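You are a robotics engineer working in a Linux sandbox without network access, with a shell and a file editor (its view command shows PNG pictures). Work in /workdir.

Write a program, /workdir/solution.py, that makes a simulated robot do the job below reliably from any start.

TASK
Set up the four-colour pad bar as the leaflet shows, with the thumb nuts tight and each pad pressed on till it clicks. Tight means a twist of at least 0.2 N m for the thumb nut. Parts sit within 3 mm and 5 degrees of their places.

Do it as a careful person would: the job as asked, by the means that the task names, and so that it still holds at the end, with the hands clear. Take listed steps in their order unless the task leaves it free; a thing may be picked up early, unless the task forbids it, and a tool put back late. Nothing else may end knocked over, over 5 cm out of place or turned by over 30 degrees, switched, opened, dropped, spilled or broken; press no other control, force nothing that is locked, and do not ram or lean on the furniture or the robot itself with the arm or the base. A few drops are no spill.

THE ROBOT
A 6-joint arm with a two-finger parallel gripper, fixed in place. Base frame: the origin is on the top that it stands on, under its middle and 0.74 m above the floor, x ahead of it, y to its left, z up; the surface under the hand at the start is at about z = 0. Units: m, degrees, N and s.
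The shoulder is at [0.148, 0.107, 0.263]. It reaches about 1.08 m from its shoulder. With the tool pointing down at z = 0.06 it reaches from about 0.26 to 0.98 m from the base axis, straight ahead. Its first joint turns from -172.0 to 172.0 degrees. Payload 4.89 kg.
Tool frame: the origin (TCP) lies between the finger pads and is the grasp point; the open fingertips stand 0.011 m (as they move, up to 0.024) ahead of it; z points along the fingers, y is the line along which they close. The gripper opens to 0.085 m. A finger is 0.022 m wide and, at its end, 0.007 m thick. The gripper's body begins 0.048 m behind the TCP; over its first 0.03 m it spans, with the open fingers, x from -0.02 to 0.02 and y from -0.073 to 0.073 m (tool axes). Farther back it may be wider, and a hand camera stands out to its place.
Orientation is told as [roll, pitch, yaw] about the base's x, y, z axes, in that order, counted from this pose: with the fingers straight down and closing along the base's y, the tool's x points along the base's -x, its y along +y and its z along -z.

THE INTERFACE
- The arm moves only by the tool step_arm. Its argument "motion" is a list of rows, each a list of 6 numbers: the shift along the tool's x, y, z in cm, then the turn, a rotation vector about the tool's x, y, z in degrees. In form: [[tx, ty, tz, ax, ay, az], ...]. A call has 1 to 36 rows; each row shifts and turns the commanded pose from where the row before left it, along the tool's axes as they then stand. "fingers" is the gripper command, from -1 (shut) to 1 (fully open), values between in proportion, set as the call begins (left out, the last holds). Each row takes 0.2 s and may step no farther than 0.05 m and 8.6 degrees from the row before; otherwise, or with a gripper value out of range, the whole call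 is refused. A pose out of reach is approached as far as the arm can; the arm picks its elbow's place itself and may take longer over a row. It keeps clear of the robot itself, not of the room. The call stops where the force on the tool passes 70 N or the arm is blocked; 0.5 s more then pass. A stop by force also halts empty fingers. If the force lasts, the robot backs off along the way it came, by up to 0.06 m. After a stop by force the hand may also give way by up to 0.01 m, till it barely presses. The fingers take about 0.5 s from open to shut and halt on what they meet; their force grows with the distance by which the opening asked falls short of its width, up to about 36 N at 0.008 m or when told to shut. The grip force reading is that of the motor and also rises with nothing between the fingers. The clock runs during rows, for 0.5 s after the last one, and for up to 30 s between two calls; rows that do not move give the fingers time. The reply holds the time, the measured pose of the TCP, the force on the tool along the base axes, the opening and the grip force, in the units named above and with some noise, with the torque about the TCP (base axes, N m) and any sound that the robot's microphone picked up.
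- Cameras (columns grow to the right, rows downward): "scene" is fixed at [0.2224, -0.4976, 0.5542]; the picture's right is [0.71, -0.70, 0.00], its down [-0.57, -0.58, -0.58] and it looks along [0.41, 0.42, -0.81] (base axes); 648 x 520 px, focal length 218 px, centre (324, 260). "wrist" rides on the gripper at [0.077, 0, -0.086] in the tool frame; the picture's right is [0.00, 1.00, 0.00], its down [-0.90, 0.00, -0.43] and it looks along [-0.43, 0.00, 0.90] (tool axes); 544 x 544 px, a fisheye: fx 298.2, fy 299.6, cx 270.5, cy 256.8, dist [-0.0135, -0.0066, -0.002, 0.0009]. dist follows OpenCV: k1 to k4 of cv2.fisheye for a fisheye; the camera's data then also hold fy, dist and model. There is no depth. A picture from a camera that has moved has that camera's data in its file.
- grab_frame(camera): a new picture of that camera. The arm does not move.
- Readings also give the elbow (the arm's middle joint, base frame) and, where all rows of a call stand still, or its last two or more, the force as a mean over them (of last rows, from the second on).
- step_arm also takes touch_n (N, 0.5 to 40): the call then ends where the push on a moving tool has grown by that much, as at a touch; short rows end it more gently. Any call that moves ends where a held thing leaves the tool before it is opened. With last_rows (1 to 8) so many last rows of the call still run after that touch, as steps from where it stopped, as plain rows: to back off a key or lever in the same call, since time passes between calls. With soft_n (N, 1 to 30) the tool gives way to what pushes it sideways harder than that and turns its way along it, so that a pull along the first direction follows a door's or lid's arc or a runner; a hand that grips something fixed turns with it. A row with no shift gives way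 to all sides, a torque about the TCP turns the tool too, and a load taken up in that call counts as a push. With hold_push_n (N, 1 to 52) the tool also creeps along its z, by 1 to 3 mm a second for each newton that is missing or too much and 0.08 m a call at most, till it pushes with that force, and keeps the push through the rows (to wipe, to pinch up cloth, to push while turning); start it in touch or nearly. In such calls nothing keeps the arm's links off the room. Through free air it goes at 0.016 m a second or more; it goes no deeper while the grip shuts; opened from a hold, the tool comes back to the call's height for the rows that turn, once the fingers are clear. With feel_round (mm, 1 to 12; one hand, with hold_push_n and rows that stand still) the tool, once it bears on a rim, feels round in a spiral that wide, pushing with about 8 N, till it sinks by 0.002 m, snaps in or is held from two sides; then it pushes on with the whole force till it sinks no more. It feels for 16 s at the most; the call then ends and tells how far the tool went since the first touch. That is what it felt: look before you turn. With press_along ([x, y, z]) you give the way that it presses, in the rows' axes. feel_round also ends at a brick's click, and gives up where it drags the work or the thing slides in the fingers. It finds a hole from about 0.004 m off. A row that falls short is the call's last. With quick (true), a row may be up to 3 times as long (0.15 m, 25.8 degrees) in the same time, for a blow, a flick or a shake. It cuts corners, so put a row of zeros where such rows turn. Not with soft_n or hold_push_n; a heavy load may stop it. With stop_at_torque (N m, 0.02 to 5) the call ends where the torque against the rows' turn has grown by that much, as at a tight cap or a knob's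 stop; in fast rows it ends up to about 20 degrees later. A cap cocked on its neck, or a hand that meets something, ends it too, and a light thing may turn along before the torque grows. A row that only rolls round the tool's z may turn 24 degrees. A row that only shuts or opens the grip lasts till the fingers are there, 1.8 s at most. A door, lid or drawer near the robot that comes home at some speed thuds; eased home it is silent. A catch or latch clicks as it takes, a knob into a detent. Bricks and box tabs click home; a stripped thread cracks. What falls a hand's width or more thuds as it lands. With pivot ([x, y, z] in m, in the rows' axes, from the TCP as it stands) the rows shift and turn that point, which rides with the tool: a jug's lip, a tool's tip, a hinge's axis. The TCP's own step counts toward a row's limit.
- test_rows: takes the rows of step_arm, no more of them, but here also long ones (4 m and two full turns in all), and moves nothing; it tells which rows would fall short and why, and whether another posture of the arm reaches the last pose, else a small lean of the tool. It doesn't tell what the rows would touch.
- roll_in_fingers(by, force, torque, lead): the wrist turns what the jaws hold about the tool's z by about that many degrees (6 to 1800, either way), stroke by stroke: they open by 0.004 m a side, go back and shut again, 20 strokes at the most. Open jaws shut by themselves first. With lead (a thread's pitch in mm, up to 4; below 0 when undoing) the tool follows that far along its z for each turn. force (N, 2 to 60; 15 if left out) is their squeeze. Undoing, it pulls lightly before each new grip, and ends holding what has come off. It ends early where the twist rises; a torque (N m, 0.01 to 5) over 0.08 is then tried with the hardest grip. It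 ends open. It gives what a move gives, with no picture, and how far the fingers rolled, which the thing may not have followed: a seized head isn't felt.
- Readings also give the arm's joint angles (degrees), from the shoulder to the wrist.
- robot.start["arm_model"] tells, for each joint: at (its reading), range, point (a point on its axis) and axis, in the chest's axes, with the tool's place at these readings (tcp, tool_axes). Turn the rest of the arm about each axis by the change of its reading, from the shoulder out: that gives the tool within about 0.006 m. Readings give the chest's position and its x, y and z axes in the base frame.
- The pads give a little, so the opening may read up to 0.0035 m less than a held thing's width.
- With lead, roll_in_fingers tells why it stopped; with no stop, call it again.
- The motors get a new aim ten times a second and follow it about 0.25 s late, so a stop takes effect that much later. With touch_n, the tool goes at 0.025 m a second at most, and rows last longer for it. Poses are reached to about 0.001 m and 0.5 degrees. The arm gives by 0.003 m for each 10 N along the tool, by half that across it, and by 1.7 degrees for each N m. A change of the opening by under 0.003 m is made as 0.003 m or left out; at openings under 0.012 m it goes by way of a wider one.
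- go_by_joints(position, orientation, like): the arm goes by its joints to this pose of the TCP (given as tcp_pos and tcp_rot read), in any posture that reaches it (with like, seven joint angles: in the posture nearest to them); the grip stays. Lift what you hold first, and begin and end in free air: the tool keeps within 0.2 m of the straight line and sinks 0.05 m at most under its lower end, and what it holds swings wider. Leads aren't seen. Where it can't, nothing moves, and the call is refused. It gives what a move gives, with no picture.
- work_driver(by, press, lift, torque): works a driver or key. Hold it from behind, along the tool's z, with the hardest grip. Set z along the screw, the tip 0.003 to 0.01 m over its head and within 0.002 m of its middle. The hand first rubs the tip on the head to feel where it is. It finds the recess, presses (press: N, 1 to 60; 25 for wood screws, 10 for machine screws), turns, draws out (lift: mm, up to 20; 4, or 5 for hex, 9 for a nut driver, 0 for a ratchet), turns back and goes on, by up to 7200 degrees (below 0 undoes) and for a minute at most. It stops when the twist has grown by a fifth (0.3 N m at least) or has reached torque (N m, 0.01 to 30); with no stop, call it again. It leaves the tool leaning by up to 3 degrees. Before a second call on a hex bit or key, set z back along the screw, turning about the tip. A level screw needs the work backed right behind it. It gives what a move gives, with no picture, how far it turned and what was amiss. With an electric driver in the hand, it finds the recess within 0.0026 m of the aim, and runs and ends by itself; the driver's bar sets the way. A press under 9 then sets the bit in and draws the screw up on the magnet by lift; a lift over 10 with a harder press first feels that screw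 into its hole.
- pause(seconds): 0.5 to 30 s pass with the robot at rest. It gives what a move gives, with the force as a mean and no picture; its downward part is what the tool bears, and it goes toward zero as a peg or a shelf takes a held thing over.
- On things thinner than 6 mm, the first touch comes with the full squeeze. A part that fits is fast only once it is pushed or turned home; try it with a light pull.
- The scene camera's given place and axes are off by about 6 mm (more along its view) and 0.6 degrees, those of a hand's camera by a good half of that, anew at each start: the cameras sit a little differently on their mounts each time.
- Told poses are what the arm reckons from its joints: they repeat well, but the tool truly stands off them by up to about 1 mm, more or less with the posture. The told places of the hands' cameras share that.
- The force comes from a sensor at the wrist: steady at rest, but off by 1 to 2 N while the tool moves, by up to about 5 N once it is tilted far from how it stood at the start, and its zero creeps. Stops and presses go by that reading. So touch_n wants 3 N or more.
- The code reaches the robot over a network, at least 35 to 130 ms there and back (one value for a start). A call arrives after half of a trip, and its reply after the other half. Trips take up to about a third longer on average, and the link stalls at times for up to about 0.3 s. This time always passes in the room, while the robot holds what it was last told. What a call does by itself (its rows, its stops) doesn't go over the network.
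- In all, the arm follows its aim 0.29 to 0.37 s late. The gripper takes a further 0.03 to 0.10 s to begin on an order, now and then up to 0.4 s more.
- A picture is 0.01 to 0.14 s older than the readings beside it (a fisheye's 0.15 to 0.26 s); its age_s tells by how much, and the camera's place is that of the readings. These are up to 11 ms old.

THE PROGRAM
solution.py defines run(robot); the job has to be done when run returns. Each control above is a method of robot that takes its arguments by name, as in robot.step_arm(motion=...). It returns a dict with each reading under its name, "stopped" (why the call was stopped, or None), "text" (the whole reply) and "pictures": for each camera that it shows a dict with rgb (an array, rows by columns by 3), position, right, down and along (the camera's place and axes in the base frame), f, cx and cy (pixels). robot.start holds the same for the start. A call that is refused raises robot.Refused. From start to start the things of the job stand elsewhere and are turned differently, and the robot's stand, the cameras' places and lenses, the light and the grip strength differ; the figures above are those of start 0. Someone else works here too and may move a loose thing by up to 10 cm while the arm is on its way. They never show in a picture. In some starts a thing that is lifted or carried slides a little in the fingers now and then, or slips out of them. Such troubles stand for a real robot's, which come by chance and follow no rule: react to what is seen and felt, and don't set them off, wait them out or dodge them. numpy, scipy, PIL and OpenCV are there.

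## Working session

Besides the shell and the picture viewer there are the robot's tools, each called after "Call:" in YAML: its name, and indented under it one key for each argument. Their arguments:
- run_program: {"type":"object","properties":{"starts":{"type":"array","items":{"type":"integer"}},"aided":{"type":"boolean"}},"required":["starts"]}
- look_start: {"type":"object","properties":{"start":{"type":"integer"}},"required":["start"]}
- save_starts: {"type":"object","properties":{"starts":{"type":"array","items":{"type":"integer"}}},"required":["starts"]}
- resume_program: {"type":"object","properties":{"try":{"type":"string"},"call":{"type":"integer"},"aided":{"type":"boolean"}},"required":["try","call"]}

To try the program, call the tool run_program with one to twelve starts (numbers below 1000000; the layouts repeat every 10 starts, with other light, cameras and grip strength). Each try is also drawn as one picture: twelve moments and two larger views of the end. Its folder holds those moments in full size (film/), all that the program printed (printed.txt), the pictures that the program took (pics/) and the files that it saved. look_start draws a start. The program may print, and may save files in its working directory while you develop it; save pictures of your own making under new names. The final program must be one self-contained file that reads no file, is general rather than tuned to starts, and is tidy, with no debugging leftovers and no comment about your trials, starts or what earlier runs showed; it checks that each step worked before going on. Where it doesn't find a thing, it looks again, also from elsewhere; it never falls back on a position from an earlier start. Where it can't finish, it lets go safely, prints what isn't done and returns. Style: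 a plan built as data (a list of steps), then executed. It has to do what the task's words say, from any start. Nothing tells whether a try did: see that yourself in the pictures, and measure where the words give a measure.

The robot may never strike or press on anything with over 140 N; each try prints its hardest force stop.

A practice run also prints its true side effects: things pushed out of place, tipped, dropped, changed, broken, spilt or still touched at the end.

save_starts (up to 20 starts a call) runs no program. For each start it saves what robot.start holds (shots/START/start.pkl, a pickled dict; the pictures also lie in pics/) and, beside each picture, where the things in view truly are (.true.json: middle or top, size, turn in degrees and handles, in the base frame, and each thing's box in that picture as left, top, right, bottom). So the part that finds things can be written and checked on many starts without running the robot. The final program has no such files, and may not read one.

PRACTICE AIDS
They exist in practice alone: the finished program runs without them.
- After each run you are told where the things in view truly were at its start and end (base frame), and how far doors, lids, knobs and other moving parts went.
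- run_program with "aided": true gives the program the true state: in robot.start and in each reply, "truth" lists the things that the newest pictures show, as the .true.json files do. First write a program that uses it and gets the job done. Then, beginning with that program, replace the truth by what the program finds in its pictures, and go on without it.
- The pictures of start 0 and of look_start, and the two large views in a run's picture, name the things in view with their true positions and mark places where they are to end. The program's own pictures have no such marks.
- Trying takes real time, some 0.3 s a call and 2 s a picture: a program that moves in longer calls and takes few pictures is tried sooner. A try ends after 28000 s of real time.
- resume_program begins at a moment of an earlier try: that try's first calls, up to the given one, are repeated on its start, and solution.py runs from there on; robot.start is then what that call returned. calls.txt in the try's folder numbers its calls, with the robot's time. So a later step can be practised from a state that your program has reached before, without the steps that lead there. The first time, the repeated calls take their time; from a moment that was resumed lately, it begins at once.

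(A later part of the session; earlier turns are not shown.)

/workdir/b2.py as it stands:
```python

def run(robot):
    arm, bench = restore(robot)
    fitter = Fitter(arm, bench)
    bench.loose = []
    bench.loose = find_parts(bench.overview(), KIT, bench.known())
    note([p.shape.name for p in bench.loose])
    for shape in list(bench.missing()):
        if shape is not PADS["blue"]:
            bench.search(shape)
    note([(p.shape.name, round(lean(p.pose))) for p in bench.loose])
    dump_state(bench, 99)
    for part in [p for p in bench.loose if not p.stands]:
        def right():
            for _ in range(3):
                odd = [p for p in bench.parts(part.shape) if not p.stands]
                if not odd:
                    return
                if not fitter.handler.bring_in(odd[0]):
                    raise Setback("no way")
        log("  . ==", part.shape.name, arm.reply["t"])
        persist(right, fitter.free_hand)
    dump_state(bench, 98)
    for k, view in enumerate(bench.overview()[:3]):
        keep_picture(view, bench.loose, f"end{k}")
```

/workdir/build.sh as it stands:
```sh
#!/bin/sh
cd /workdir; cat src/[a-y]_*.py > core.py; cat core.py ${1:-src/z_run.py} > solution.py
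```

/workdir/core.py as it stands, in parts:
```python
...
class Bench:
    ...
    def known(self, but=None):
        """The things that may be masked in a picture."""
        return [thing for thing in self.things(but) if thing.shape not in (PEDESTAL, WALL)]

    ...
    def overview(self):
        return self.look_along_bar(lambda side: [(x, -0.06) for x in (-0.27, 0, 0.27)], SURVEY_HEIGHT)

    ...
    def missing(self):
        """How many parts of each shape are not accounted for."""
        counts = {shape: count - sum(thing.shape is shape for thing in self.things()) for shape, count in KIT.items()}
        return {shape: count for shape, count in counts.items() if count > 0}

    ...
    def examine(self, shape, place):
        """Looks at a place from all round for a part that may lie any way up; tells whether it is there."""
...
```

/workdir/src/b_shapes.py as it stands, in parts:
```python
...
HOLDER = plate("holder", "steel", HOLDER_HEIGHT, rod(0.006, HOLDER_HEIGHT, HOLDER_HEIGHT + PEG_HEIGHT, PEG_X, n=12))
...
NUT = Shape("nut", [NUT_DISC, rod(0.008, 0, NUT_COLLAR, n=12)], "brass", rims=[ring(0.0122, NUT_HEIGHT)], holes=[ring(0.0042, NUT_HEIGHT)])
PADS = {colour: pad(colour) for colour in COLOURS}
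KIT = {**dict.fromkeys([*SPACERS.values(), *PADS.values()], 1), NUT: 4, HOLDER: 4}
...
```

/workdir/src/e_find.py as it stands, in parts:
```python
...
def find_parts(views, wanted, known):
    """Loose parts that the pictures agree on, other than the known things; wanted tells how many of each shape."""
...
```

Call:
resume_program:
  try: "023_start0"
  call: 368

```text
start 0: the program ran to its end; ended at 838 s after 142 calls; force stops 0; side effects: pb pad2 on the floor; picture: runs/024_start0/film.png
truly, at the start (base frame, m): spacer block middle [0.359, -0.168, 0.004], turned -139.0 degrees; pad holder middle [0.586, -0.753, 0.009], turned -54.0 degrees; spacer block middle [0.19, -0.323, 0.01], turned -162.0 degrees; pad holder middle [0.698, -0.443, 0.009], turned -148.0 degrees; spacer block middle [0.212, -0.19, 0.006], turned -68.0 degrees; pad holder middle [0.725, -0.794, 0.009], turned 158.0 degrees; spacer block middle [0.292, -0.256, 0.008], turned 138.0 degrees; pad holder middle [0.698, -0.642, 0.009], turned 94.0 degrees; thumb nut middle [0.363, -0.535, 0.007], turned -11.0 degrees; silicone pad middle [0.472, -0.325, 0.02], turned 4.0 degrees; thumb nut middle [0.522, -0.386, 0.007], turned 141.0 degrees; silicone pad middle [0.311, -0.625, 0.022], turned -145.0 degrees; thumb nut middle [0.418, -0.607, 0.007], turned 137.0 degrees; silicone pad middle [0.247, -0.544, 0.026], turned -43.0 degrees; thumb nut middle [0.436, -0.551, 0.007], turned 36.0 degrees; silicone pad middle [0.571, -0.578, 0.024], turned 42.0 degrees
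truly, at the end (base frame, m): spacer block middle [0.368, -0.178, 0.004], turned -136.0 degrees; pad holder middle [0.586, -0.753, 0.009], turned -54.0 degrees; spacer block middle [0.297, -0.45, 0.01], turned 119.0 degrees; pad holder middle [0.623, -0.511, 0.014], turned -103.0 degrees; spacer block middle [0.204, -0.187, 0.006], turned -79.0 degrees; pad holder middle [0.725, -0.794, 0.009], turned 158.0 degrees; spacer block middle [0.422, -0.563, 0.008], turned -112.0 degrees; pad holder middle [0.698, -0.643, 0.009], turned 95.0 degrees; thumb nut middle [0.465, -0.61, 0.007], turned 88.0 degrees; silicone pad middle [0.154, -0.038, 0.02], turned 61.0 degrees; thumb nut middle [0.283, -0.531, 0.007], turned 180.0 degrees; silicone pad middle [0.541, -0.306, 0.029], turned -170.0 degrees; thumb nut middle [0.418, -0.607, 0.007], turned 137.0 degrees; thumb nut middle [0.571, -0.359, 0.012], turned 177.0 degrees; silicone pad middle [0.419, -0.704, 0.024], turned -25.0 degrees
```

```bash
cd /workdir && ls -d runs/024*; grep -v "^    t\|agree" runs/024_start0/log.txt | cut -c1-260 | head -90
```

```text
runs/024_start0
  . ['green spacer', 'red spacer', 'blue spacer', 'yellow spacer', 'green pad', 'red pad', 'yellow pad', 'nut', 'nut', 'nut', 'nut', 'holder', 'holder', 'holder', 'holder']
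  . [('green spacer', 0), ('red spacer', 0), ('blue spacer', 0), ('yellow spacer', 0), ('green pad', 0), ('red pad', 97), ('yellow pad', 97), ('nut', 0), ('nut', 0), ('nut', 0), ('nut', 0), ('holder', 0), ('holder', 0), ('holder', 0), ('holder', 0)]
  . == red pad 603.3
  . SETBACK no way
  . SETBACK no way
  . SETBACK no way
  . SETBACK no way
  . SETBACK no way
  . SETBACK no way
  . SETBACK no way
  . SETBACK no way
  . == yellow pad 629.5
  . RELOCATE yellow pad [ 0.61 -0.56  0.02] lean 97.0 to 14.0 tilt 159.0 2.364
  . look yellow pad [7.67 5.55 0.  ] 0.282 0.006
  . SETBACK the yellow pad does not lie as it was thought to
  . any way up yellow pad [ 958.81 -531.45   82.74] 106.567 0.648
  . any way up yellow pad [1018.19 -505.34   20.36] 95.206 0.717
  . any way up yellow pad [ 634.31 -556.31   21.79] 149.95 1.918
  . RELOCATE yellow pad [ 0.63 -0.56  0.02] lean 149.95 to 90.0 tilt 180.0 0.357
  . gripped [ 0.37 -1.8   1.88] 0.654 0.925 0.038
  . RELOCATE yellow pad [ 0.43 -0.7   0.02] lean 89.805 to 14.0 tilt 166.0 1.992
  . look nut [-0.18 -0.07 -0.  ] 0.847 0.767
  . look yellow pad [5.14 1.59 0.  ] 0.644 0.972
  . gripped [ 0.51 -2.15  0.07] 0.381 0.923 0.038
```

```bash
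cd /workdir && python - <<'E'
s=open('b2.py').read()
s=s.replace('''    bench.loose = find_parts(bench.overview(), KIT, bench.known())
''','''    for shape, place in ((PADS["red"], (0.541, -0.306)), (NUT, (0.571, -0.359)), (HOLDER, (0.623, -0.511)), (PADS["green"], (0.154, -0.038))):
        bench.examine(shape, np.array([*place, 0.015]) + 0.007)
    bench.loose += find_parts(bench.overview(), bench.missing(), bench.known())
''')
open('b2.py','w').write(s)
E
python harness.py 018_start0 0 b2.py; tail -3 runs/024_start0/calls.txt
```

```text
t 87.1 call ['58', '87.1', 's', 'step_arm']
508 835.4 s test_rows
509 838.3 s step_arm
510 838.3 s grab_frame
```

Call:
resume_program:
  try: "024_start0"
  call: 510

```text
start 0: the program ran to its end; ended at 1176 s after 186 calls; force stops 0; side effects: pb pad2 on the floor; picture: runs/025_start0/film.png
truly, at the start (base frame, m): spacer block middle [0.359, -0.168, 0.004], turned -139.0 degrees; pad holder middle [0.586, -0.753, 0.009], turned -54.0 degrees; spacer block middle [0.19, -0.323, 0.01], turned -162.0 degrees; pad holder middle [0.698, -0.443, 0.009], turned -148.0 degrees; spacer block middle [0.212, -0.19, 0.006], turned -68.0 degrees; pad holder middle [0.725, -0.794, 0.009], turned 158.0 degrees; spacer block middle [0.292, -0.256, 0.008], turned 138.0 degrees; pad holder middle [0.698, -0.642, 0.009], turned 94.0 degrees; thumb nut middle [0.363, -0.535, 0.007], turned -11.0 degrees; silicone pad middle [0.472, -0.325, 0.02], turned 4.0 degrees; thumb nut middle [0.522, -0.386, 0.007], turned 141.0 degrees; silicone pad middle [0.311, -0.625, 0.022], turned -145.0 degrees; thumb nut middle [0.418, -0.607, 0.007], turned 137.0 degrees; silicone pad middle [0.247, -0.544, 0.026], turned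 -43.0 degrees; thumb nut middle [0.436, -0.551, 0.007], turned 36.0 degrees; silicone pad middle [0.571, -0.578, 0.024], turned 42.0 degrees
truly, at the end (base frame, m): spacer block middle [0.368, -0.178, 0.004], turned -136.0 degrees; pad holder middle [0.586, -0.753, 0.009], turned -54.0 degrees; spacer block middle [0.297, -0.45, 0.01], turned 119.0 degrees; pad holder middle [0.328, -0.642, 0.009], turned -173.0 degrees; spacer block middle [0.204, -0.187, 0.006], turned -79.0 degrees; pad holder middle [0.725, -0.794, 0.009], turned 158.0 degrees; spacer block middle [0.422, -0.563, 0.008], turned -112.0 degrees; pad holder middle [0.698, -0.643, 0.009], turned 95.0 degrees; thumb nut middle [0.465, -0.61, 0.007], turned 88.0 degrees; silicone pad middle [0.154, -0.038, 0.02], turned 61.0 degrees; thumb nut middle [0.283, -0.531, 0.007], turned 180.0 degrees; silicone pad middle [0.667, -0.42, 0.022], turned 123.0 degrees; thumb nut middle [0.418, -0.607, 0.007], turned 137.0 degrees; thumb nut middle [0.571, -0.358, 0.012], turned 177.0 degrees; silicone pad middle [0.416, -0.705, 0.024], turned -25.0 degrees
```

```bash
cd /workdir && grep -v "^    t.*TOUCH\|agree" runs/025_start0/log.txt | cut -c1-260 | head -90
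```

```text
  . any way up red pad [ 540.88 -306.3    29.28] 25.28 1.896
  . any way up nut [ 570.77 -358.8    11.82] 90.83 1.876
  . any way up holder [ 622.82 -510.87   10.41] 6.44 1.878
  . any way up green pad [154.85 -38.1   19.48] 95.515 1.845
  . ['red pad', 'nut', 'holder', 'green pad', 'green spacer', 'red spacer', 'blue spacer', 'yellow spacer', 'yellow pad', 'nut', 'nut', 'nut', 'holder', 'holder', 'holder']
  . [('red pad', 25), ('nut', 91), ('holder', 6), ('green pad', 96), ('green spacer', 0), ('red spacer', 0), ('blue spacer', 0), ('yellow spacer', 0), ('yellow pad', 97), ('nut', 0), ('nut', 0), ('nut', 0), ('holder', 0), ('holder', 0), ('holder', 0)]
  . == red pad 991.5
  . RELOCATE red pad [ 0.54 -0.31  0.03] lean 25.28 to 0.0 tilt 167.671 1.591
  . look red pad [-0.1   0.04 -0.  ] 0.826 1.0
  . gripped [ 0.14 -0.69 -0.37] 0.685 0.989 0.039
  . == nut 1023.9
  . RELOCATE nut [ 0.57 -0.36  0.01] lean 90.83 to 0.0 tilt 152.0 3.036
  . gripped [-0.2   0.24  0.51] 0.897 0.988 0.024
  . SETBACK there is no room to put the nut down
  . SETBACK there is no room to put the nut down
  . SETBACK there is no room to put the nut down
  . SETBACK there is no room to put the nut down
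  . SETBACK there is no room to put the nut down
  . SETBACK there is no room to put the nut down
  . SETBACK there is no room to put the nut down
  . SETBACK there is no room to put the nut down
  . == holder 1054.3
  . RELOCATE holder [ 0.62 -0.51  0.01] lean 6.44 to 0.0 tilt 179.641 -0.109
  . look red pad [-0.2   1.48 -0.  ] 0.887 1.0
  . gripped [ 0.02  0.18 -0.42] 0.95 0.782 0.042
  . == green pad 1081.7
  . SETBACK no way
  . SETBACK no way
  . SETBACK no way
  . SETBACK no way
  . SETBACK no way
  . SETBACK no way
  . SETBACK no way
  . SETBACK no way
  . == yellow pad 1097.3
  . RELOCATE yellow pad [ 0.41 -0.7   0.02] lean 97.0 to 14.0 tilt 159.0 2.019
  . look yellow pad [ 1.63 -8.36  0.  ] 0.361 0.98
  . SETBACK the yellow pad does not lie as it was thought to
  . any way up yellow pad [ 416.4  -705.61   24.51] 0.252 1.883
```

```bash
cd /workdir && ./build.sh && wc -l src/*.py && cat src/a_geometry.py src/b_shapes.py
```

```text
   88 src/a_geometry.py
  134 src/b_shapes.py
  128 src/c_view.py
  131 src/d_fit.py
  237 src/e_find.py
  192 src/f_arm.py
  219 src/g_bench.py
  366 src/h_handle.py
  160 src/i_mount.py
   35 src/x_debug.py
   56 src/z_run.py
 1746 total
"""Sets up the four-colour pad bar: spacers, holders, thumb nuts and pads, in the leaflet's order.

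Units are metres, degrees and newtons. Poses are 4 x 4 matrices in the base frame.
"""
import re
from collections import namedtuple
from functools import cached_property, lru_cache
from itertools import chain, cycle, islice, product

import cv2
import numpy as np
from scipy.ndimage import map_coordinates, uniform_filter
from scipy.spatial import ConvexHull
from scipy.spatial.transform import Rotation

# ---------------------------------------------------------------- poses

UP = np.array([0.0, 0.0, 1.0])
inv = np.linalg.inv
norm = np.linalg.norm


def shift(x=0.0, y=0.0, z=0.0):
    pose = np.eye(4)
    pose[:3, 3] = x, y, z
    return pose


def turn(x=0.0, y=0.0, z=0.0):
    """The turn by a rotation vector."""
    pose = np.eye(4)
    pose[:3, :3] = Rotation.from_rotvec([x, y, z], degrees=True).as_matrix()
    return pose


def apply(pose, points):
    return np.asarray(points, float) @ pose[:3, :3].T + pose[:3, 3]


def apply_each(poses, points):
    return points @ poses[:, :3, :3].transpose(0, 2, 1) + poses[:, None, :3, 3]


def placed(pose, position):
    """The same orientation at another position."""
    pose = pose.copy()
    pose[:3, 3] = position
    return pose


def frame_at(position, y, z):
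    """A frame with its y along one direction and its z as nearly as may be along another."""
    x = np.cross(y, z)
    pose = shift(*position)
    pose[:3, :3] = np.array([axis / norm(axis) for axis in (x, y, np.cross(x, y))]).T
    return pose


def turn_between(a, b):
    """The rotation vector from a to b, in a's axes."""
    return Rotation.from_matrix(a[:3, :3].T @ b[:3, :3]).as_rotvec(degrees=True)


def differ(a, b, distance=0.003, angle=1.0):
    return norm((a - b)[:3, 3]) > distance or norm(turn_between(a, b)) > angle


def heading(vector):
    return np.degrees(np.arctan2(vector[1], vector[0]))


def toward(angle):
    return np.array([np.cos(np.radians(angle)), np.sin(np.radians(angle)), 0.0])


def wrap(angle):
    return (angle + 180) % 360 - 180


def apart(a, b):
    """The level distance between two points."""
    return norm(np.asarray(a)[:2] - np.asarray(b)[:2])


def lean(pose):
    """The angle between a part's own z and the vertical."""
    return np.degrees(np.arccos(np.clip(pose[2, 2], -1, 1)))


# ---------------------------------------------------------------- the things of the job

COLOURS = ("green", "red", "blue", "yellow")  # the leaflet's order, from the left with the studs in front
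SPACER_HEIGHT = {"green": 0.008, "red": 0.020, "blue": 0.012, "yellow": 0.016}
PLATE_LENGTH, PLATE_WIDTH, HOLDER_HEIGHT = 0.093, 0.042, 0.010
STUD_X, PIN_X, PEG_X = 0.0325, 0.0085, -0.0235  # along a plate, from its middle
PEG_HEIGHT, NUT_HEIGHT, NUT_COLLAR = 0.008, 0.013, 0.003
NUT_WIDTH, PAD_RADIUS, PAD_FOOT = 0.026, 0.022, 0.012
BAR_TOP, BAR_FLANGE, STATION_PITCH = 0.024, 0.006, 0.082
STUD_OVER_HOLDER, PIN_OVER_SPACER = 0.015, 0.007
THREAD_MM = 1.25
PAD_PROFILE = {  # (radius, height) of the silicone
    "green": ((0.0216, 0.012), (0.0203, 0.0312), (0.0099, 0.0502), (0.002, 0.056)),
    "red": ((0.0215, 0.012), (0.0202, 0.026), (0.0181, 0.0365), (0.003, 0.044)),
    "blue": ((0.0215, 0.012), (0.0205, 0.028), (0.0132, 0.045), (0.003, 0.052)),
    "yellow": ((0.0215, 0.012), (0.0205, 0.0262), (0.0157, 0.0406), (0.002, 0.048)),
}


def box(length, width, low, high, x=0.0, y=0.0):
    return np.array([[x + i * length / 2, y + j * width / 2, z]
                     for z in (low, high) for i, j in ((1, 1), (-1, 1), (-1, -1), (1, -1))])


def ring(radius, z, x=0.0, y=0.0, n=32):
    angles = np.arange(n) * 2 * np.pi / n
    return np.stack([x + radius * np.cos(angles), y + radius * np.sin(angles), np.full(n, z)], 1)


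def lathe(profile, x=0.0, y=0.0, n=32):
    return np.vstack([ring(radius, z, x, y, n) for radius, z in profile])


def rod(radius, low, high, x=0.0, y=0.0, n=32):
    return lathe(((radius, low), (radius, high)), x, y, n)


def surface(solid, spacing):
    """Points along the edges and across the faces of a convex solid."""
    pairs = {tuple(sorted(pair)) for a, b, c in ConvexHull(solid).simplices for pair in ((a, b), (b, c), (a, c))}
    return np.vstack([np.linspace(solid[a], solid[b], int(norm(solid[a] - solid[b]) / spacing) + 2) for a, b in pairs])


class Shape:
    """A thing in its own frame, whose origin lies under its middle.

    solids are convex, and the first has the thing's colour. outlines pairs the solids whose outline a picture
    shows with their colours. rims are the edges of upward faces and holes the rims of holes, both anticlockwise.
    """

    def __init__(self, kind, solids, colour="steel", outlines=None, rims=(), holes=()):
        self.kind, self.solids, self.colour, self.rims, self.holes = kind, solids, colour, rims, holes
        self.body, self.corners = solids[0], np.vstack(solids)
        self.outlines = [(self.body, colour)] if outlines is None else outlines
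        self.planes = [np.unique(ConvexHull(solid).equations.round(9), axis=0) for solid in solids]
        self.height = self.body[:, 2].max()
        self.width = NUT_WIDTH if kind == "nut" else np.ptp(self.corners[:, 1])
        self.middle = np.array([0, 0, self.height / 2])
        self.radius = norm(self.corners - self.middle, axis=1).max()
        self.is_plate = kind in ("spacer", "holder")
        self.name = f"{colour} {kind}" if kind in ("spacer", "pad") else kind

    @cached_property
    def skin(self):
        return np.vstack([surface(solid, 0.008) for solid in self.solids]) if self.is_plate else self.corners


def plate(kind, colour, height, *extras):
    body = box(PLATE_LENGTH, PLATE_WIDTH, 0, height)
    return Shape(kind, [body, *extras], colour, rims=[body[4:]], holes=[ring(0.0043, height, STUD_X), ring(0.0033, height, PIN_X)])


def pad(colour):
    silicone, foot = lathe(PAD_PROFILE[colour], n=24), rod(PAD_RADIUS, 0, PAD_FOOT)
    return Shape("pad", [silicone, foot], colour, [(silicone, colour), (foot, "metal")])


def station_frame(colour):
    """Where a station's spacer lies, in the bar's frame (x to the right, y to the back)."""
    return shift((COLOURS.index(colour) - 1.5) * STATION_PITCH, 0, BAR_TOP) @ turn(z=-90)


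def uprights(colour):
    """A station's stud and pin, in the station's frame."""
    height = SPACER_HEIGHT[colour]
    return [rod(0.004, 0, height + HOLDER_HEIGHT + STUD_OVER_HOLDER, STUD_X, n=24), rod(0.003, 0, height + PIN_OVER_SPACER, PIN_X, n=24)]


BAR_BLOCKS = [box(0.370, 0.109, 0, BAR_FLANGE), box(0.322, 0.093, BAR_FLANGE, BAR_TOP)]
BAR_UPRIGHTS = [apply(station_frame(colour), solid) for colour in COLOURS for solid in uprights(colour)]
BAR = Shape("bar", BAR_BLOCKS + BAR_UPRIGHTS, outlines=[], rims=[block[4:] for block in BAR_BLOCKS])
BAR_TIPS = np.array([solid[solid[:, 2] == solid[:, 2].max()].mean(0) for solid in BAR_UPRIGHTS])
STUDS = Shape("studs", BAR_BLOCKS, outlines=[(solid, "upright") for solid in BAR_UPRIGHTS])
SPACERS = {colour: plate("spacer", colour, height) for colour, height in SPACER_HEIGHT.items()}
HOLDER = plate("holder", "steel", HOLDER_HEIGHT, rod(0.006, HOLDER_HEIGHT, HOLDER_HEIGHT + PEG_HEIGHT, PEG_X, n=12))
NUT_DISC = rod(0.0124, NUT_COLLAR, NUT_HEIGHT)
NUT = Shape("nut", [NUT_DISC, rod(0.008, 0, NUT_COLLAR, n=12)], "brass", rims=[ring(0.0122, NUT_HEIGHT)], holes=[ring(0.0042, NUT_HEIGHT)])
PADS = {colour: pad(colour) for colour in COLOURS}
KIT = {**dict.fromkeys([*SPACERS.values(), *PADS.values()], 1), NUT: 4, HOLDER: 4}
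LEAFLET_FACE = apply(turn(x=-28), box(0.42, 0.002, 0, 0.32))
LEAFLET = Shape("leaflet", [np.vstack([LEAFLET_FACE, LEAFLET_FACE[4:] * [1, 1, 0]])])
WALL = Shape("wall", [box(2.4, 0.4, 0, 1.2, y=0.58)])  # in the bar's frame; nothing of the job lies that far back
PEDESTAL = Shape("pedestal", [box(0.42, 0.34, 0, 0.07, -0.1, -0.04), rod(0.085, 0, 0.35, 0.06, n=12)])


class Thing:
    """A shape at a pose."""

    def __init__(self, shape, pose):
        self.shape, self.pose = shape, pose

    @property
    def middle(self):
        return apply(self.pose, self.shape.middle)

    @property
    def corners(self):
        return apply(self.pose, self.shape.corners)

    @property
    def stands(self):
        """Whether it rests on the table the right way up."""
        return lean(self.pose) < 4 and abs(self.pose[2, 3]) < 0.002

    def upright(self):
        """The thing as it would stand on the table here."""
        return Thing(self.shape, shift(*self.middle[:2]) @ turn(z=heading(self.pose[:, 0])))

    def distance(self, points, far=0.05):
        """A lower bound of the distance of the nearest point from the thing, below zero inside it."""
        local = apply(inv(self.pose), points)
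        local = local[norm(local - self.shape.middle, axis=1) < self.shape.radius + far]
        return min((local @ p[:, :3].T + p[:, 3]).max(1).min(initial=far) for p in self.shape.planes)
```

```bash
cd /workdir && cat src/h_handle.py
```

```text
# ---------------------------------------------------------------- ways to take a part

Grip = namedtuple("Grip", "tool width opening frame cost")  # frame: level under the part when that is set down
FINGER_HALF, LEAST_CLEARANCE, SQUEEZE, PINCH_HEIGHT = 0.011, 0.0015, 0.012, 0.007
SLANTS = (0, 10, -10, 20, -20, 30, -28, 40, 50)
SETTLING_LEANS = (0, 14, 28, 45)  # let go at these, a part drops on to its foot


def finger_pose(frame, width, spot, floor, tilt):
    """The tool pose that pinches a spot at some height over a level frame, with the fingers just clear of a floor.

    The camera is toward the frame's x, and a tilt above zero raises it.
    """
    sine, cosine = abs(np.sin(np.radians(tilt))), np.cos(np.radians(tilt))
    inset = min((spot - floor) / (sine + cosine), FINGER_HALF)
    aside = (FINGER_HALF - inset) * min(abs(tilt) / 45, 1)
    depth = (spot - floor - (FINGER_HALF - aside) * sine) / cosine
    return frame @ shift(z=spot) @ turn(x=180) @ turn(y=tilt) @ shift(np.sign(tilt) * aside, 0, depth - tip_reach(width))


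def strain(tool):
    """How much a pose is to be avoided for being near the end of the arm's range."""
    stand = posture(tool)
    return abs(stand.spin) / 400 + 30 * max(stand.stretch - 0.77, 0) + 20 * max(0.33 - stand.radius, 0)


def wide_and_narrow(tool, width, frame, cost):
    return [Grip(tool, width, width + 0.016, frame, cost), Grip(tool, width, width + 0.007, frame, cost + 1)]


def grips(part, tilts=(0,), slides=(0, 0.012, -0.012)):
    """The ways to take a part that stands, the best first: with the tool tilted and, on a plate, slid from its middle."""
    shape, found = part.shape, []
    facings, slides = ((0, 180), slides) if shape.is_plate else (range(0, 360, 15), (0,))
    floors = (NUT_COLLAR,) if shape is NUT else (0.0015, 0.0075) if shape.is_plate and shape.height > 0.01 else (0.0015,)
    for facing, slide, floor, tilt in product(facings, slides, floors, tilts):
        tool = finger_pose(part.pose @ shift(slide) @ turn(z=facing), shape.width, max(PINCH_HEIGHT, floor + 0.004), floor, tilt)
        if in_reach(tool):
            cost = abs(tilt) / 15 + 60 * abs(slide) + 200 * floor + 0.5 * (shape.is_plate and facing > 0) + strain(tool)
            found += wide_and_narrow(tool, shape.width, part.pose, cost)
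    return sorted(found, key=lambda grip: grip.cost)


def hinge(part):
    """The level line about which a part leans."""
    return toward(heading(part.pose[:, 2]) - 90)


def pinches(part):
    """Frames on a part whose y is a fairly level line for the fingers to close on, each with the part's width there."""
    shape, pose = part.shape, part.pose
    if shape.is_plate:
        lines = [((x, 0, z), pose[:3, axis], width) for x in (0, 0.02, -0.02)
                 for axis, z, width in ((1, PINCH_HEIGHT, shape.width), (2, shape.height / 2, shape.height))]
    else:
        lines = [((0, 0, PINCH_HEIGHT), apply(turn(*pose[:3, 2] * angle), hinge(part)), shape.width) for angle in range(-90, 90, 30)]
    return [(frame_at(apply(pose, spot), side * line, -UP), width) for spot, line, width in lines for side in (1, -1) if abs(line[2]) < 0.45]


def tipping_grips(part, leans):
    """The ways to take a part that does not stand and to set it down at one of some leans, the best first."""
    tables, found = [], []
    for rank, angle in enumerate(leans):
        table = frame_at(part.middle, hinge(part), apply(turn(*hinge(part) * angle), part.pose[:3, 2]))
        tables.append((table @ shift(z=apply(inv(table), part.corners)[:, 2].min()), rank ** 2 / 2))
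    for (pinch, width), tilt, aside, depth in product(pinches(part), range(-56, 57, 7), (0, 0.0065, -0.0065), (0.009, 0.004)):
        tool = pinch @ turn(y=tilt) @ shift(aside, 0, depth - tip_reach(width))
        hand = apply(tool, hand_model(round(1000 * width) + 12)[2].corners)
        if hand[:, 2].min() > 0.001 and in_reach(tool):
            cost = abs(tilt) / 30 + 50 * abs(aside) - 60 * depth + 3 * abs(pinch[2, 1]) + 30 * apart(pinch[:3, 3], part.middle) + strain(tool)
            for table, extra in tables:
                if (inv(table) @ tool)[2, 2] < -0.45 and apply(inv(table), hand)[:, 2].min() > 0.001:
                    found += wide_and_narrow(tool, width, table, cost + extra + 1 + (inv(table) @ tool)[2, 2])
                    break
    return sorted(found, key=lambda grip: grip.cost)


def righting_grips(part):
    """The grips that stand a part up or, if it is upside down, lay it on its side."""
    return tipping_grips(part, (90,) if lean(part.pose) > 125 else SETTLING_LEANS)


def presses(plate_part):
    """The ways to set the shut fingertips on the middle of a plate, the best first: aslant, with the arm not folded."""
    top = apply(plate_part.pose, [0, 0, plate_part.shape.height])
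    found = []
    for bearing, tilt, spin in product(range(0, 360, 20), (15, 25, 35, 45, 55, 62), (90, -90)):
        tool = turn(z=heading(top - SHOULDER) + bearing) @ turn(y=-tilt) @ turn(z=spin) @ turn(x=180)
        tips = apply(tool, hand_model(0)[0])
        tool = placed(tool, top - tips[tips[:, 2] < tips[:, 2].min() + 1e-4].mean(0))
        if in_reach(tool):
            found.append(Grip(tool, 0.0, 0.0, plate_part.pose, tilt / 15 + strain(tool) + 40 * max(0.42 - posture(tool).radius, 0)))
    return sorted(found, key=lambda grip: grip.cost)


def clear_grips(part, candidates, things):
    """Those grips that keep clear of other things; those with room and an open view of the part are moved forward."""
    waiting = []
    for grip in candidates:
        while waiting and waiting[0].cost <= grip.cost:
            yield waiting.pop(0)
        room = clearance(grip.tool, grip.opening, things)
        if room > LEAST_CLEARANCE:
            unseen = hidden(apply(grip.tool, CAMERA_MOUNT[:3, 3]), part.corners, things).mean()
            waiting.append(grip._replace(cost=grip.cost + 300 * max(0.008 - room, 0) + 5 * unseen))
            waiting.sort(key=lambda other: other.cost)
    yield from waiting


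def hover(tool, part):
    return raised(tool, part.corners[:, 2].max() + 0.035)


def room_around(part, things):
    """How near a part comes to other things."""
    skin = apply(part.pose, part.shape.skin)
    return min([0.05] + [thing.distance(skin) for thing in things
                         if apart(thing.middle, part.middle) < thing.shape.radius + part.shape.radius + 0.05])


def at_rest(part):
    """A part as it settles when it is let go on the table."""
    if lean(part.pose) < max(SETTLING_LEANS) + 5:
        return part.upright()
    return Thing(part.shape, raised(part.pose, -part.corners[:, 2].min()))


def is_handy(part, things):
    """Whether there is ample room to take a part from straight above or, if it does not stand, to right it."""
    candidates = grips(part, slides=(0,)) if part.stands else righting_grips(part)[:4]
    return any(strain(grip.tool) < 0.38 and clearance(grip.tool, grip.opening, things) > 0.008 for grip in candidates)


def awkwardness(part):
    return abs(apart(part.middle, SHOULDER) - 0.58)


# ---------------------------------------------------------------- taking and moving parts

class Handler:
    """Picks, carries and sets down loose parts."""

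    def __init__(self, arm, bench):
        self.arm, self.bench = arm, bench
        self.load = None  # the held part, in the tool's frame
        self.width = None  # its width between the fingers
        self.footing = None  # the frame, in the load's own, that is to lie on the table if it is set down
        self.sighted = None  # where the picture taken at the grip put it, and how well it fitted
        self.spoilt = []  # tool poses that the arm has set out for in vain

    def feasible(self, part, candidates):
        """Those grips that are clear and that the arm can get to, the best first."""
        fresh = [grip for grip in candidates if all(differ(grip.tool, tool, 0.005, 8) for tool in self.spoilt)]
        tried = []
        for grip in clear_grips(part, fresh, self.bench.things(part)):
            if all(differ(grip.tool, tool, 0.03, 8) for tool in tried):
                tried.append(grip.tool)
                if self.bench.route(hover(grip.tool, part), None, grip.opening, [grip.tool]):
                    yield grip

    def choose(self, part, candidates):
        return next(self.feasible(part, candidates), None)

    def approach(self, part, grip):
        """Looks at a part from just above and gives the tool's pose for the grip, as the part now lies."""
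        bench, on_part, tool = self.bench, inv(part.pose) @ grip.tool, grip.tool
        for _ in range(3):
            aim = tool
            self.spoilt.append(aim)
            bench.travel(hover(aim, part), opening=grip.opening)
            self.spoilt.pop()
            view = bench.view()
            bench.update(view, part)
            if not bench.confirm(view, part):
                keep_picture(view, [part], "gone")
                bench.doubt(part)
            elif part.shape.is_plate:
                part.pose = right_way_round([view], part).pose
            keep_picture(view, [part], "look")
            tool = part.pose @ on_part
            if part not in bench.loose or norm(turn_between(aim, tool)) > 30:
                raise Setback(f"the {part.shape.name} does not lie as it was thought to")
            if clearance(tool, grip.opening, bench.things(part)) < LEAST_CLEARANCE / 3 or not in_reach(tool):
                raise Setback(f"the way to the {part.shape.name} is not clear")
            if not differ(tool, aim, 0.008, 10):
                break
        return tool

    def pick(self, part, grip):
        """Takes a part, measures how it sits in the fingers and lifts it a little."""
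        arm, bench, shape = self.arm, self.bench, part.shape
        self.width, self.footing = grip.width, inv(part.pose) @ grip.frame
        tool = self.approach(part, grip)
        height = part.corners[:, 2].max() + 0.008
        arm.go(raised(tool, height))
        if arm.feel_down(height, 5) > 0.002:
            self.spoilt.append(tool)
            bench.doubt(part)
            raise Setback(f"the fingers met something on the way to the {shape.name}")
        arm.fingers(grip.width - SQUEEZE)
        view = bench.view()
        seen, support = bench.refit(view, part)
        keep_picture(view, [seen], "grip")
        note("gripped", (inv(view.tool) @ seen.pose - inv(tool) @ part.pose)[:3, 3] * 1000, support, likeness(view, seen, view.open), arm.gap)
        if not self.holds(shape) or part.stands and support < 0.45:
            arm.fingers(grip.opening)
            bench.doubt(part)
            raise Setback(f"the fingers did not shut on the {shape.name} as they should")
        bench.loose.remove(part)
        self.load = Thing(shape, inv(view.tool) @ (seen if part.stands else part).pose)
        self.sighted = self.sight(view, self.load.pose)
        arm.go(raised(arm.pose, 0.02))

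    def holds(self, shape):
        return -(0.009 if shape.kind == "pad" else 0.0045) < self.arm.gap - self.width < 0.002

    def sight(self, view, guess, sideways=0.0):
        """The pose in the tool's frame, near a guess, that fits a picture of the held part best, and how well.

        A part slides downward and turns about the line on which the fingers close; seldom does it go sideways.
        """
        shape = self.load.shape
        freedom = (sideways, 0.0003, 0.005, 0, 0.5 if shape is NUT else 5, 0)
        seen, support = fit([view], Thing(shape, view.tool @ guess), (5, 3, 2, 2), freedom=freedom, axes=view.tool)
        return inv(view.tool) @ seen.pose, support

    def check_load(self):
        """Measures how far the held part has slid in the fingers and takes that into account; tells whether it has."""
        load, (before, support_before) = self.load, self.sighted
        if not self.holds(load.shape):
            raise Setback(f"the {load.shape.name} has slipped out")
        view = self.bench.view()
        pose, support = self.sight(view, before)
        if support < 0.85 * support_before:
            guesses = [nudge(before, (0, 0, z, 0, pitch, 0)) for z, pitch in product((0, 0.004, 0.008, 0.013, 0.018), (0, -7, 7))]
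            pose, support = max([(pose, support + 0.05), *(self.sight(view, guess) for guess in guesses)], key=lambda pair: pair[1])
            pose, support = max([(pose, support + 0.1), self.sight(view, pose, 0.005)], key=lambda pair: pair[1])
        keep_picture(view, [Thing(load.shape, view.tool @ pose)], "hand")
        note("in hand", (pose - before)[:3, 3] * 1000, turn_between(before, pose), support, support_before, self.arm.gap)
        slid = differ(pose, before, 0.001, 1.0) and support > 0.6 * support_before
        if slid:
            note("SLID")
            load.pose, self.sighted = pose @ inv(before) @ load.pose, (pose, support_before)
        return slid

    def release(self):
        """Opens the fingers a little; gives the part as it was left."""
        part = Thing(self.load.shape, self.arm.pose @ self.load.pose)
        self.load = None
        self.arm.fingers(self.width + 0.012)
        return part

    def draw_up(self, part):
        self.arm.go(raised(self.arm.pose, np.ptp(part.corners[:, 2]) + 0.035))

    def free_spots(self, near):
        """Roomy places on the table that the arm reaches with ease, well apart and the nearest first."""
        bench, given = self.bench, []
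        spots = bench.places[::4, ::4].reshape(-1, 3)
        spots = spots[(abs(norm((spots - SHOULDER)[:, :2], axis=1) - 0.6) < 0.2) & (bench.inside_table(spots).ravel() > 0.07)]
        for room, spot in product((0.07, 0.052), sorted(spots, key=lambda spot: apart(spot, near))):
            if all(apart(spot, other) > 0.05 for other in given):
                if min(thing.distance([spot + 0.003 * UP], 0.1) for thing in bench.things()) > room:
                    given.append(spot)
                    yield spot

    def restings(self):
        """Tool poses that set the load down on a free spot."""
        bench, load, level = self.bench, self.load, self.load.pose @ self.footing
        for spot in islice(self.free_spots(self.arm.pose[:3, 3]), 20):
            tools = sorted(filter(in_reach, (shift(*spot) @ turn(z=angle) @ inv(level) for angle in range(0, 360, 20))), key=strain)
            clear = (tool for tool in tools if clearance(tool, self.width + 0.012, bench.things(), load) > 0.008
                     and is_handy(at_rest(Thing(load.shape, tool @ load.pose)), bench.things()))
            yield from islice((tool for tool in islice(clear, 3) if bench.route(raised(tool, 0.065), load, beyond=(tool,))), 1)

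    def set_down(self):
        """Puts the load on a free spot of the table."""
        arm, bench = self.arm, self.bench
        for tool in islice(self.restings(), 3):
            bench.travel(raised(tool, 0.065), self.load)
            if 0.001 < arm.feel_down(0.075, 4) < 0.04:
                bench.loose.append(at_rest(self.release()))
                return self.draw_up(bench.loose[-1])
            arm.go(raised(tool, 0.065))
        raise Setback(f"there is no room to put the {self.load.shape.name} down")

    def relocate(self, part):
        """Carries a part to a free spot, righting it on the way if possible; tells whether there was a way."""
        if part.stands:
            grip = self.choose(part, grips(part, SLANTS, (0, 0.012, -0.012, 0.024, -0.024)))
        else:
            grip = self.choose(part, righting_grips(part)) or self.choose(part, tipping_grips(part, [lean(part.pose)]))
        if not grip:
            return False
        note("RELOCATE", part.shape.name, part.middle, "lean", lean(part.pose), "to", lean(inv(grip.frame) @ part.pose), "tilt", lean(grip.tool), grip.cost)
        self.pick(part, grip)
        self.set_down()
        return True

    def drag_ways(self, part):
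        """Straight ways over the table on which a plate gets to where it is easy to grip, the best first.

        The arm is sure to be free toward the bar, so a way that ends in that quarter is worth some more length.
        """
        bench, things, ways = self.bench, self.bench.things(part), []
        room, inside = room_around(part, things), min(bench.inside_table(part.middle) - 0.005, 0.06)
        for angle in range(0, 360, 15):
            for length in np.arange(0.01, 0.32, 0.01):
                moved = Thing(part.shape, shift(*toward(angle) * length) @ part.pose)
                if room_around(moved, things) < min(room - 0.0003, 0.008) or bench.inside_table(moved.middle) < inside:
                    break
                if awkwardness(moved) < 0.27 and is_handy(moved.upright(), things):
                    aside = max(abs(wrap(heading(moved.middle - SHOULDER) - heading(bench.bar.middle - SHOULDER))) - 25, 0)
                    ways.append((length + 0.02 * aside, toward(angle) * length))
                    if not aside:
                        break
        return [move for _, move in sorted(ways, key=lambda pair: pair[0])]

    def plan_drag(self, part):
        """A way to press on a plate and a move that suit each other, or None."""
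        bench, things, moves = self.bench, self.bench.things(part), self.drag_ways(part)[:12]
        for press in islice(self.feasible(part, presses(part)), 20 if moves else 0):
            for move in moves:
                path = [shift(*move * share) @ press.tool for share in np.linspace(0.2, 1, 5)]
                if all(in_reach(tool) and clearance(tool, 0, things) > 0.004 for tool in path):
                    if bench.route(hover(press.tool, part), beyond=[press.tool, path[-1], raised(path[-1], 0.05)]):
                        return press, move
        return None

    def drag(self, part):
        """Draws a plate over the table under the fingertips; tells whether there was a way."""
        arm, plan = self.arm, self.plan_drag(part)
        if not plan:
            return False
        press, move = plan
        note("DRAG", part.shape.name, part.middle, move, "tilt", lean(press.tool))
        arm.go(raised(self.approach(part, press), 0.015))
        if abs(arm.feel_down(0.025, 4) - 0.01) > 0.005:
            raise Setback(f"the fingertips did not come to rest on the {part.shape.name}")
        start = arm.pose
        arm.press(8, [start] * 3 + way(start, shift(*move) @ start, 0.012))
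        part.pose = shift(*(arm.pose - start)[:2, 3]) @ part.pose
        arm.go(raised(arm.pose, 0.05))
        return True

    def bring_in(self, part):
        """Gets a part a step nearer to where it can be gripped from straight above; tells whether there was a way."""
        return self.relocate(part) or part.shape.is_plate and self.drag(part)

    def obtain(self, shape, suits):
        """Takes a part of some shape from straight above, in a grip that suits."""
        bench = self.bench
        for _ in range(6):
            parts = sorted(bench.parts(shape), key=awkwardness)
            choices = [(self.choose(part, [grip for grip in grips(part) if suits(part, grip)]), part) for part in parts if part.stands]
            choices = [choice for choice in choices if choice[0]]
            if choices:
                grip, part = min(choices, key=lambda choice: choice[0].cost + apart(choice[1].middle, bench.bar.middle))
                return self.pick(part, grip)
            neighbours = [other for other in bench.loose if other is not parts[0] and room_around(other, parts[:1]) < 0.03]
            if not any(map(self.bring_in, parts)) and not any(map(self.relocate, neighbours)):
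                bench.doubt(parts[0])
                break
        raise Setback(f"there is no way to grip the {shape.name}")
```

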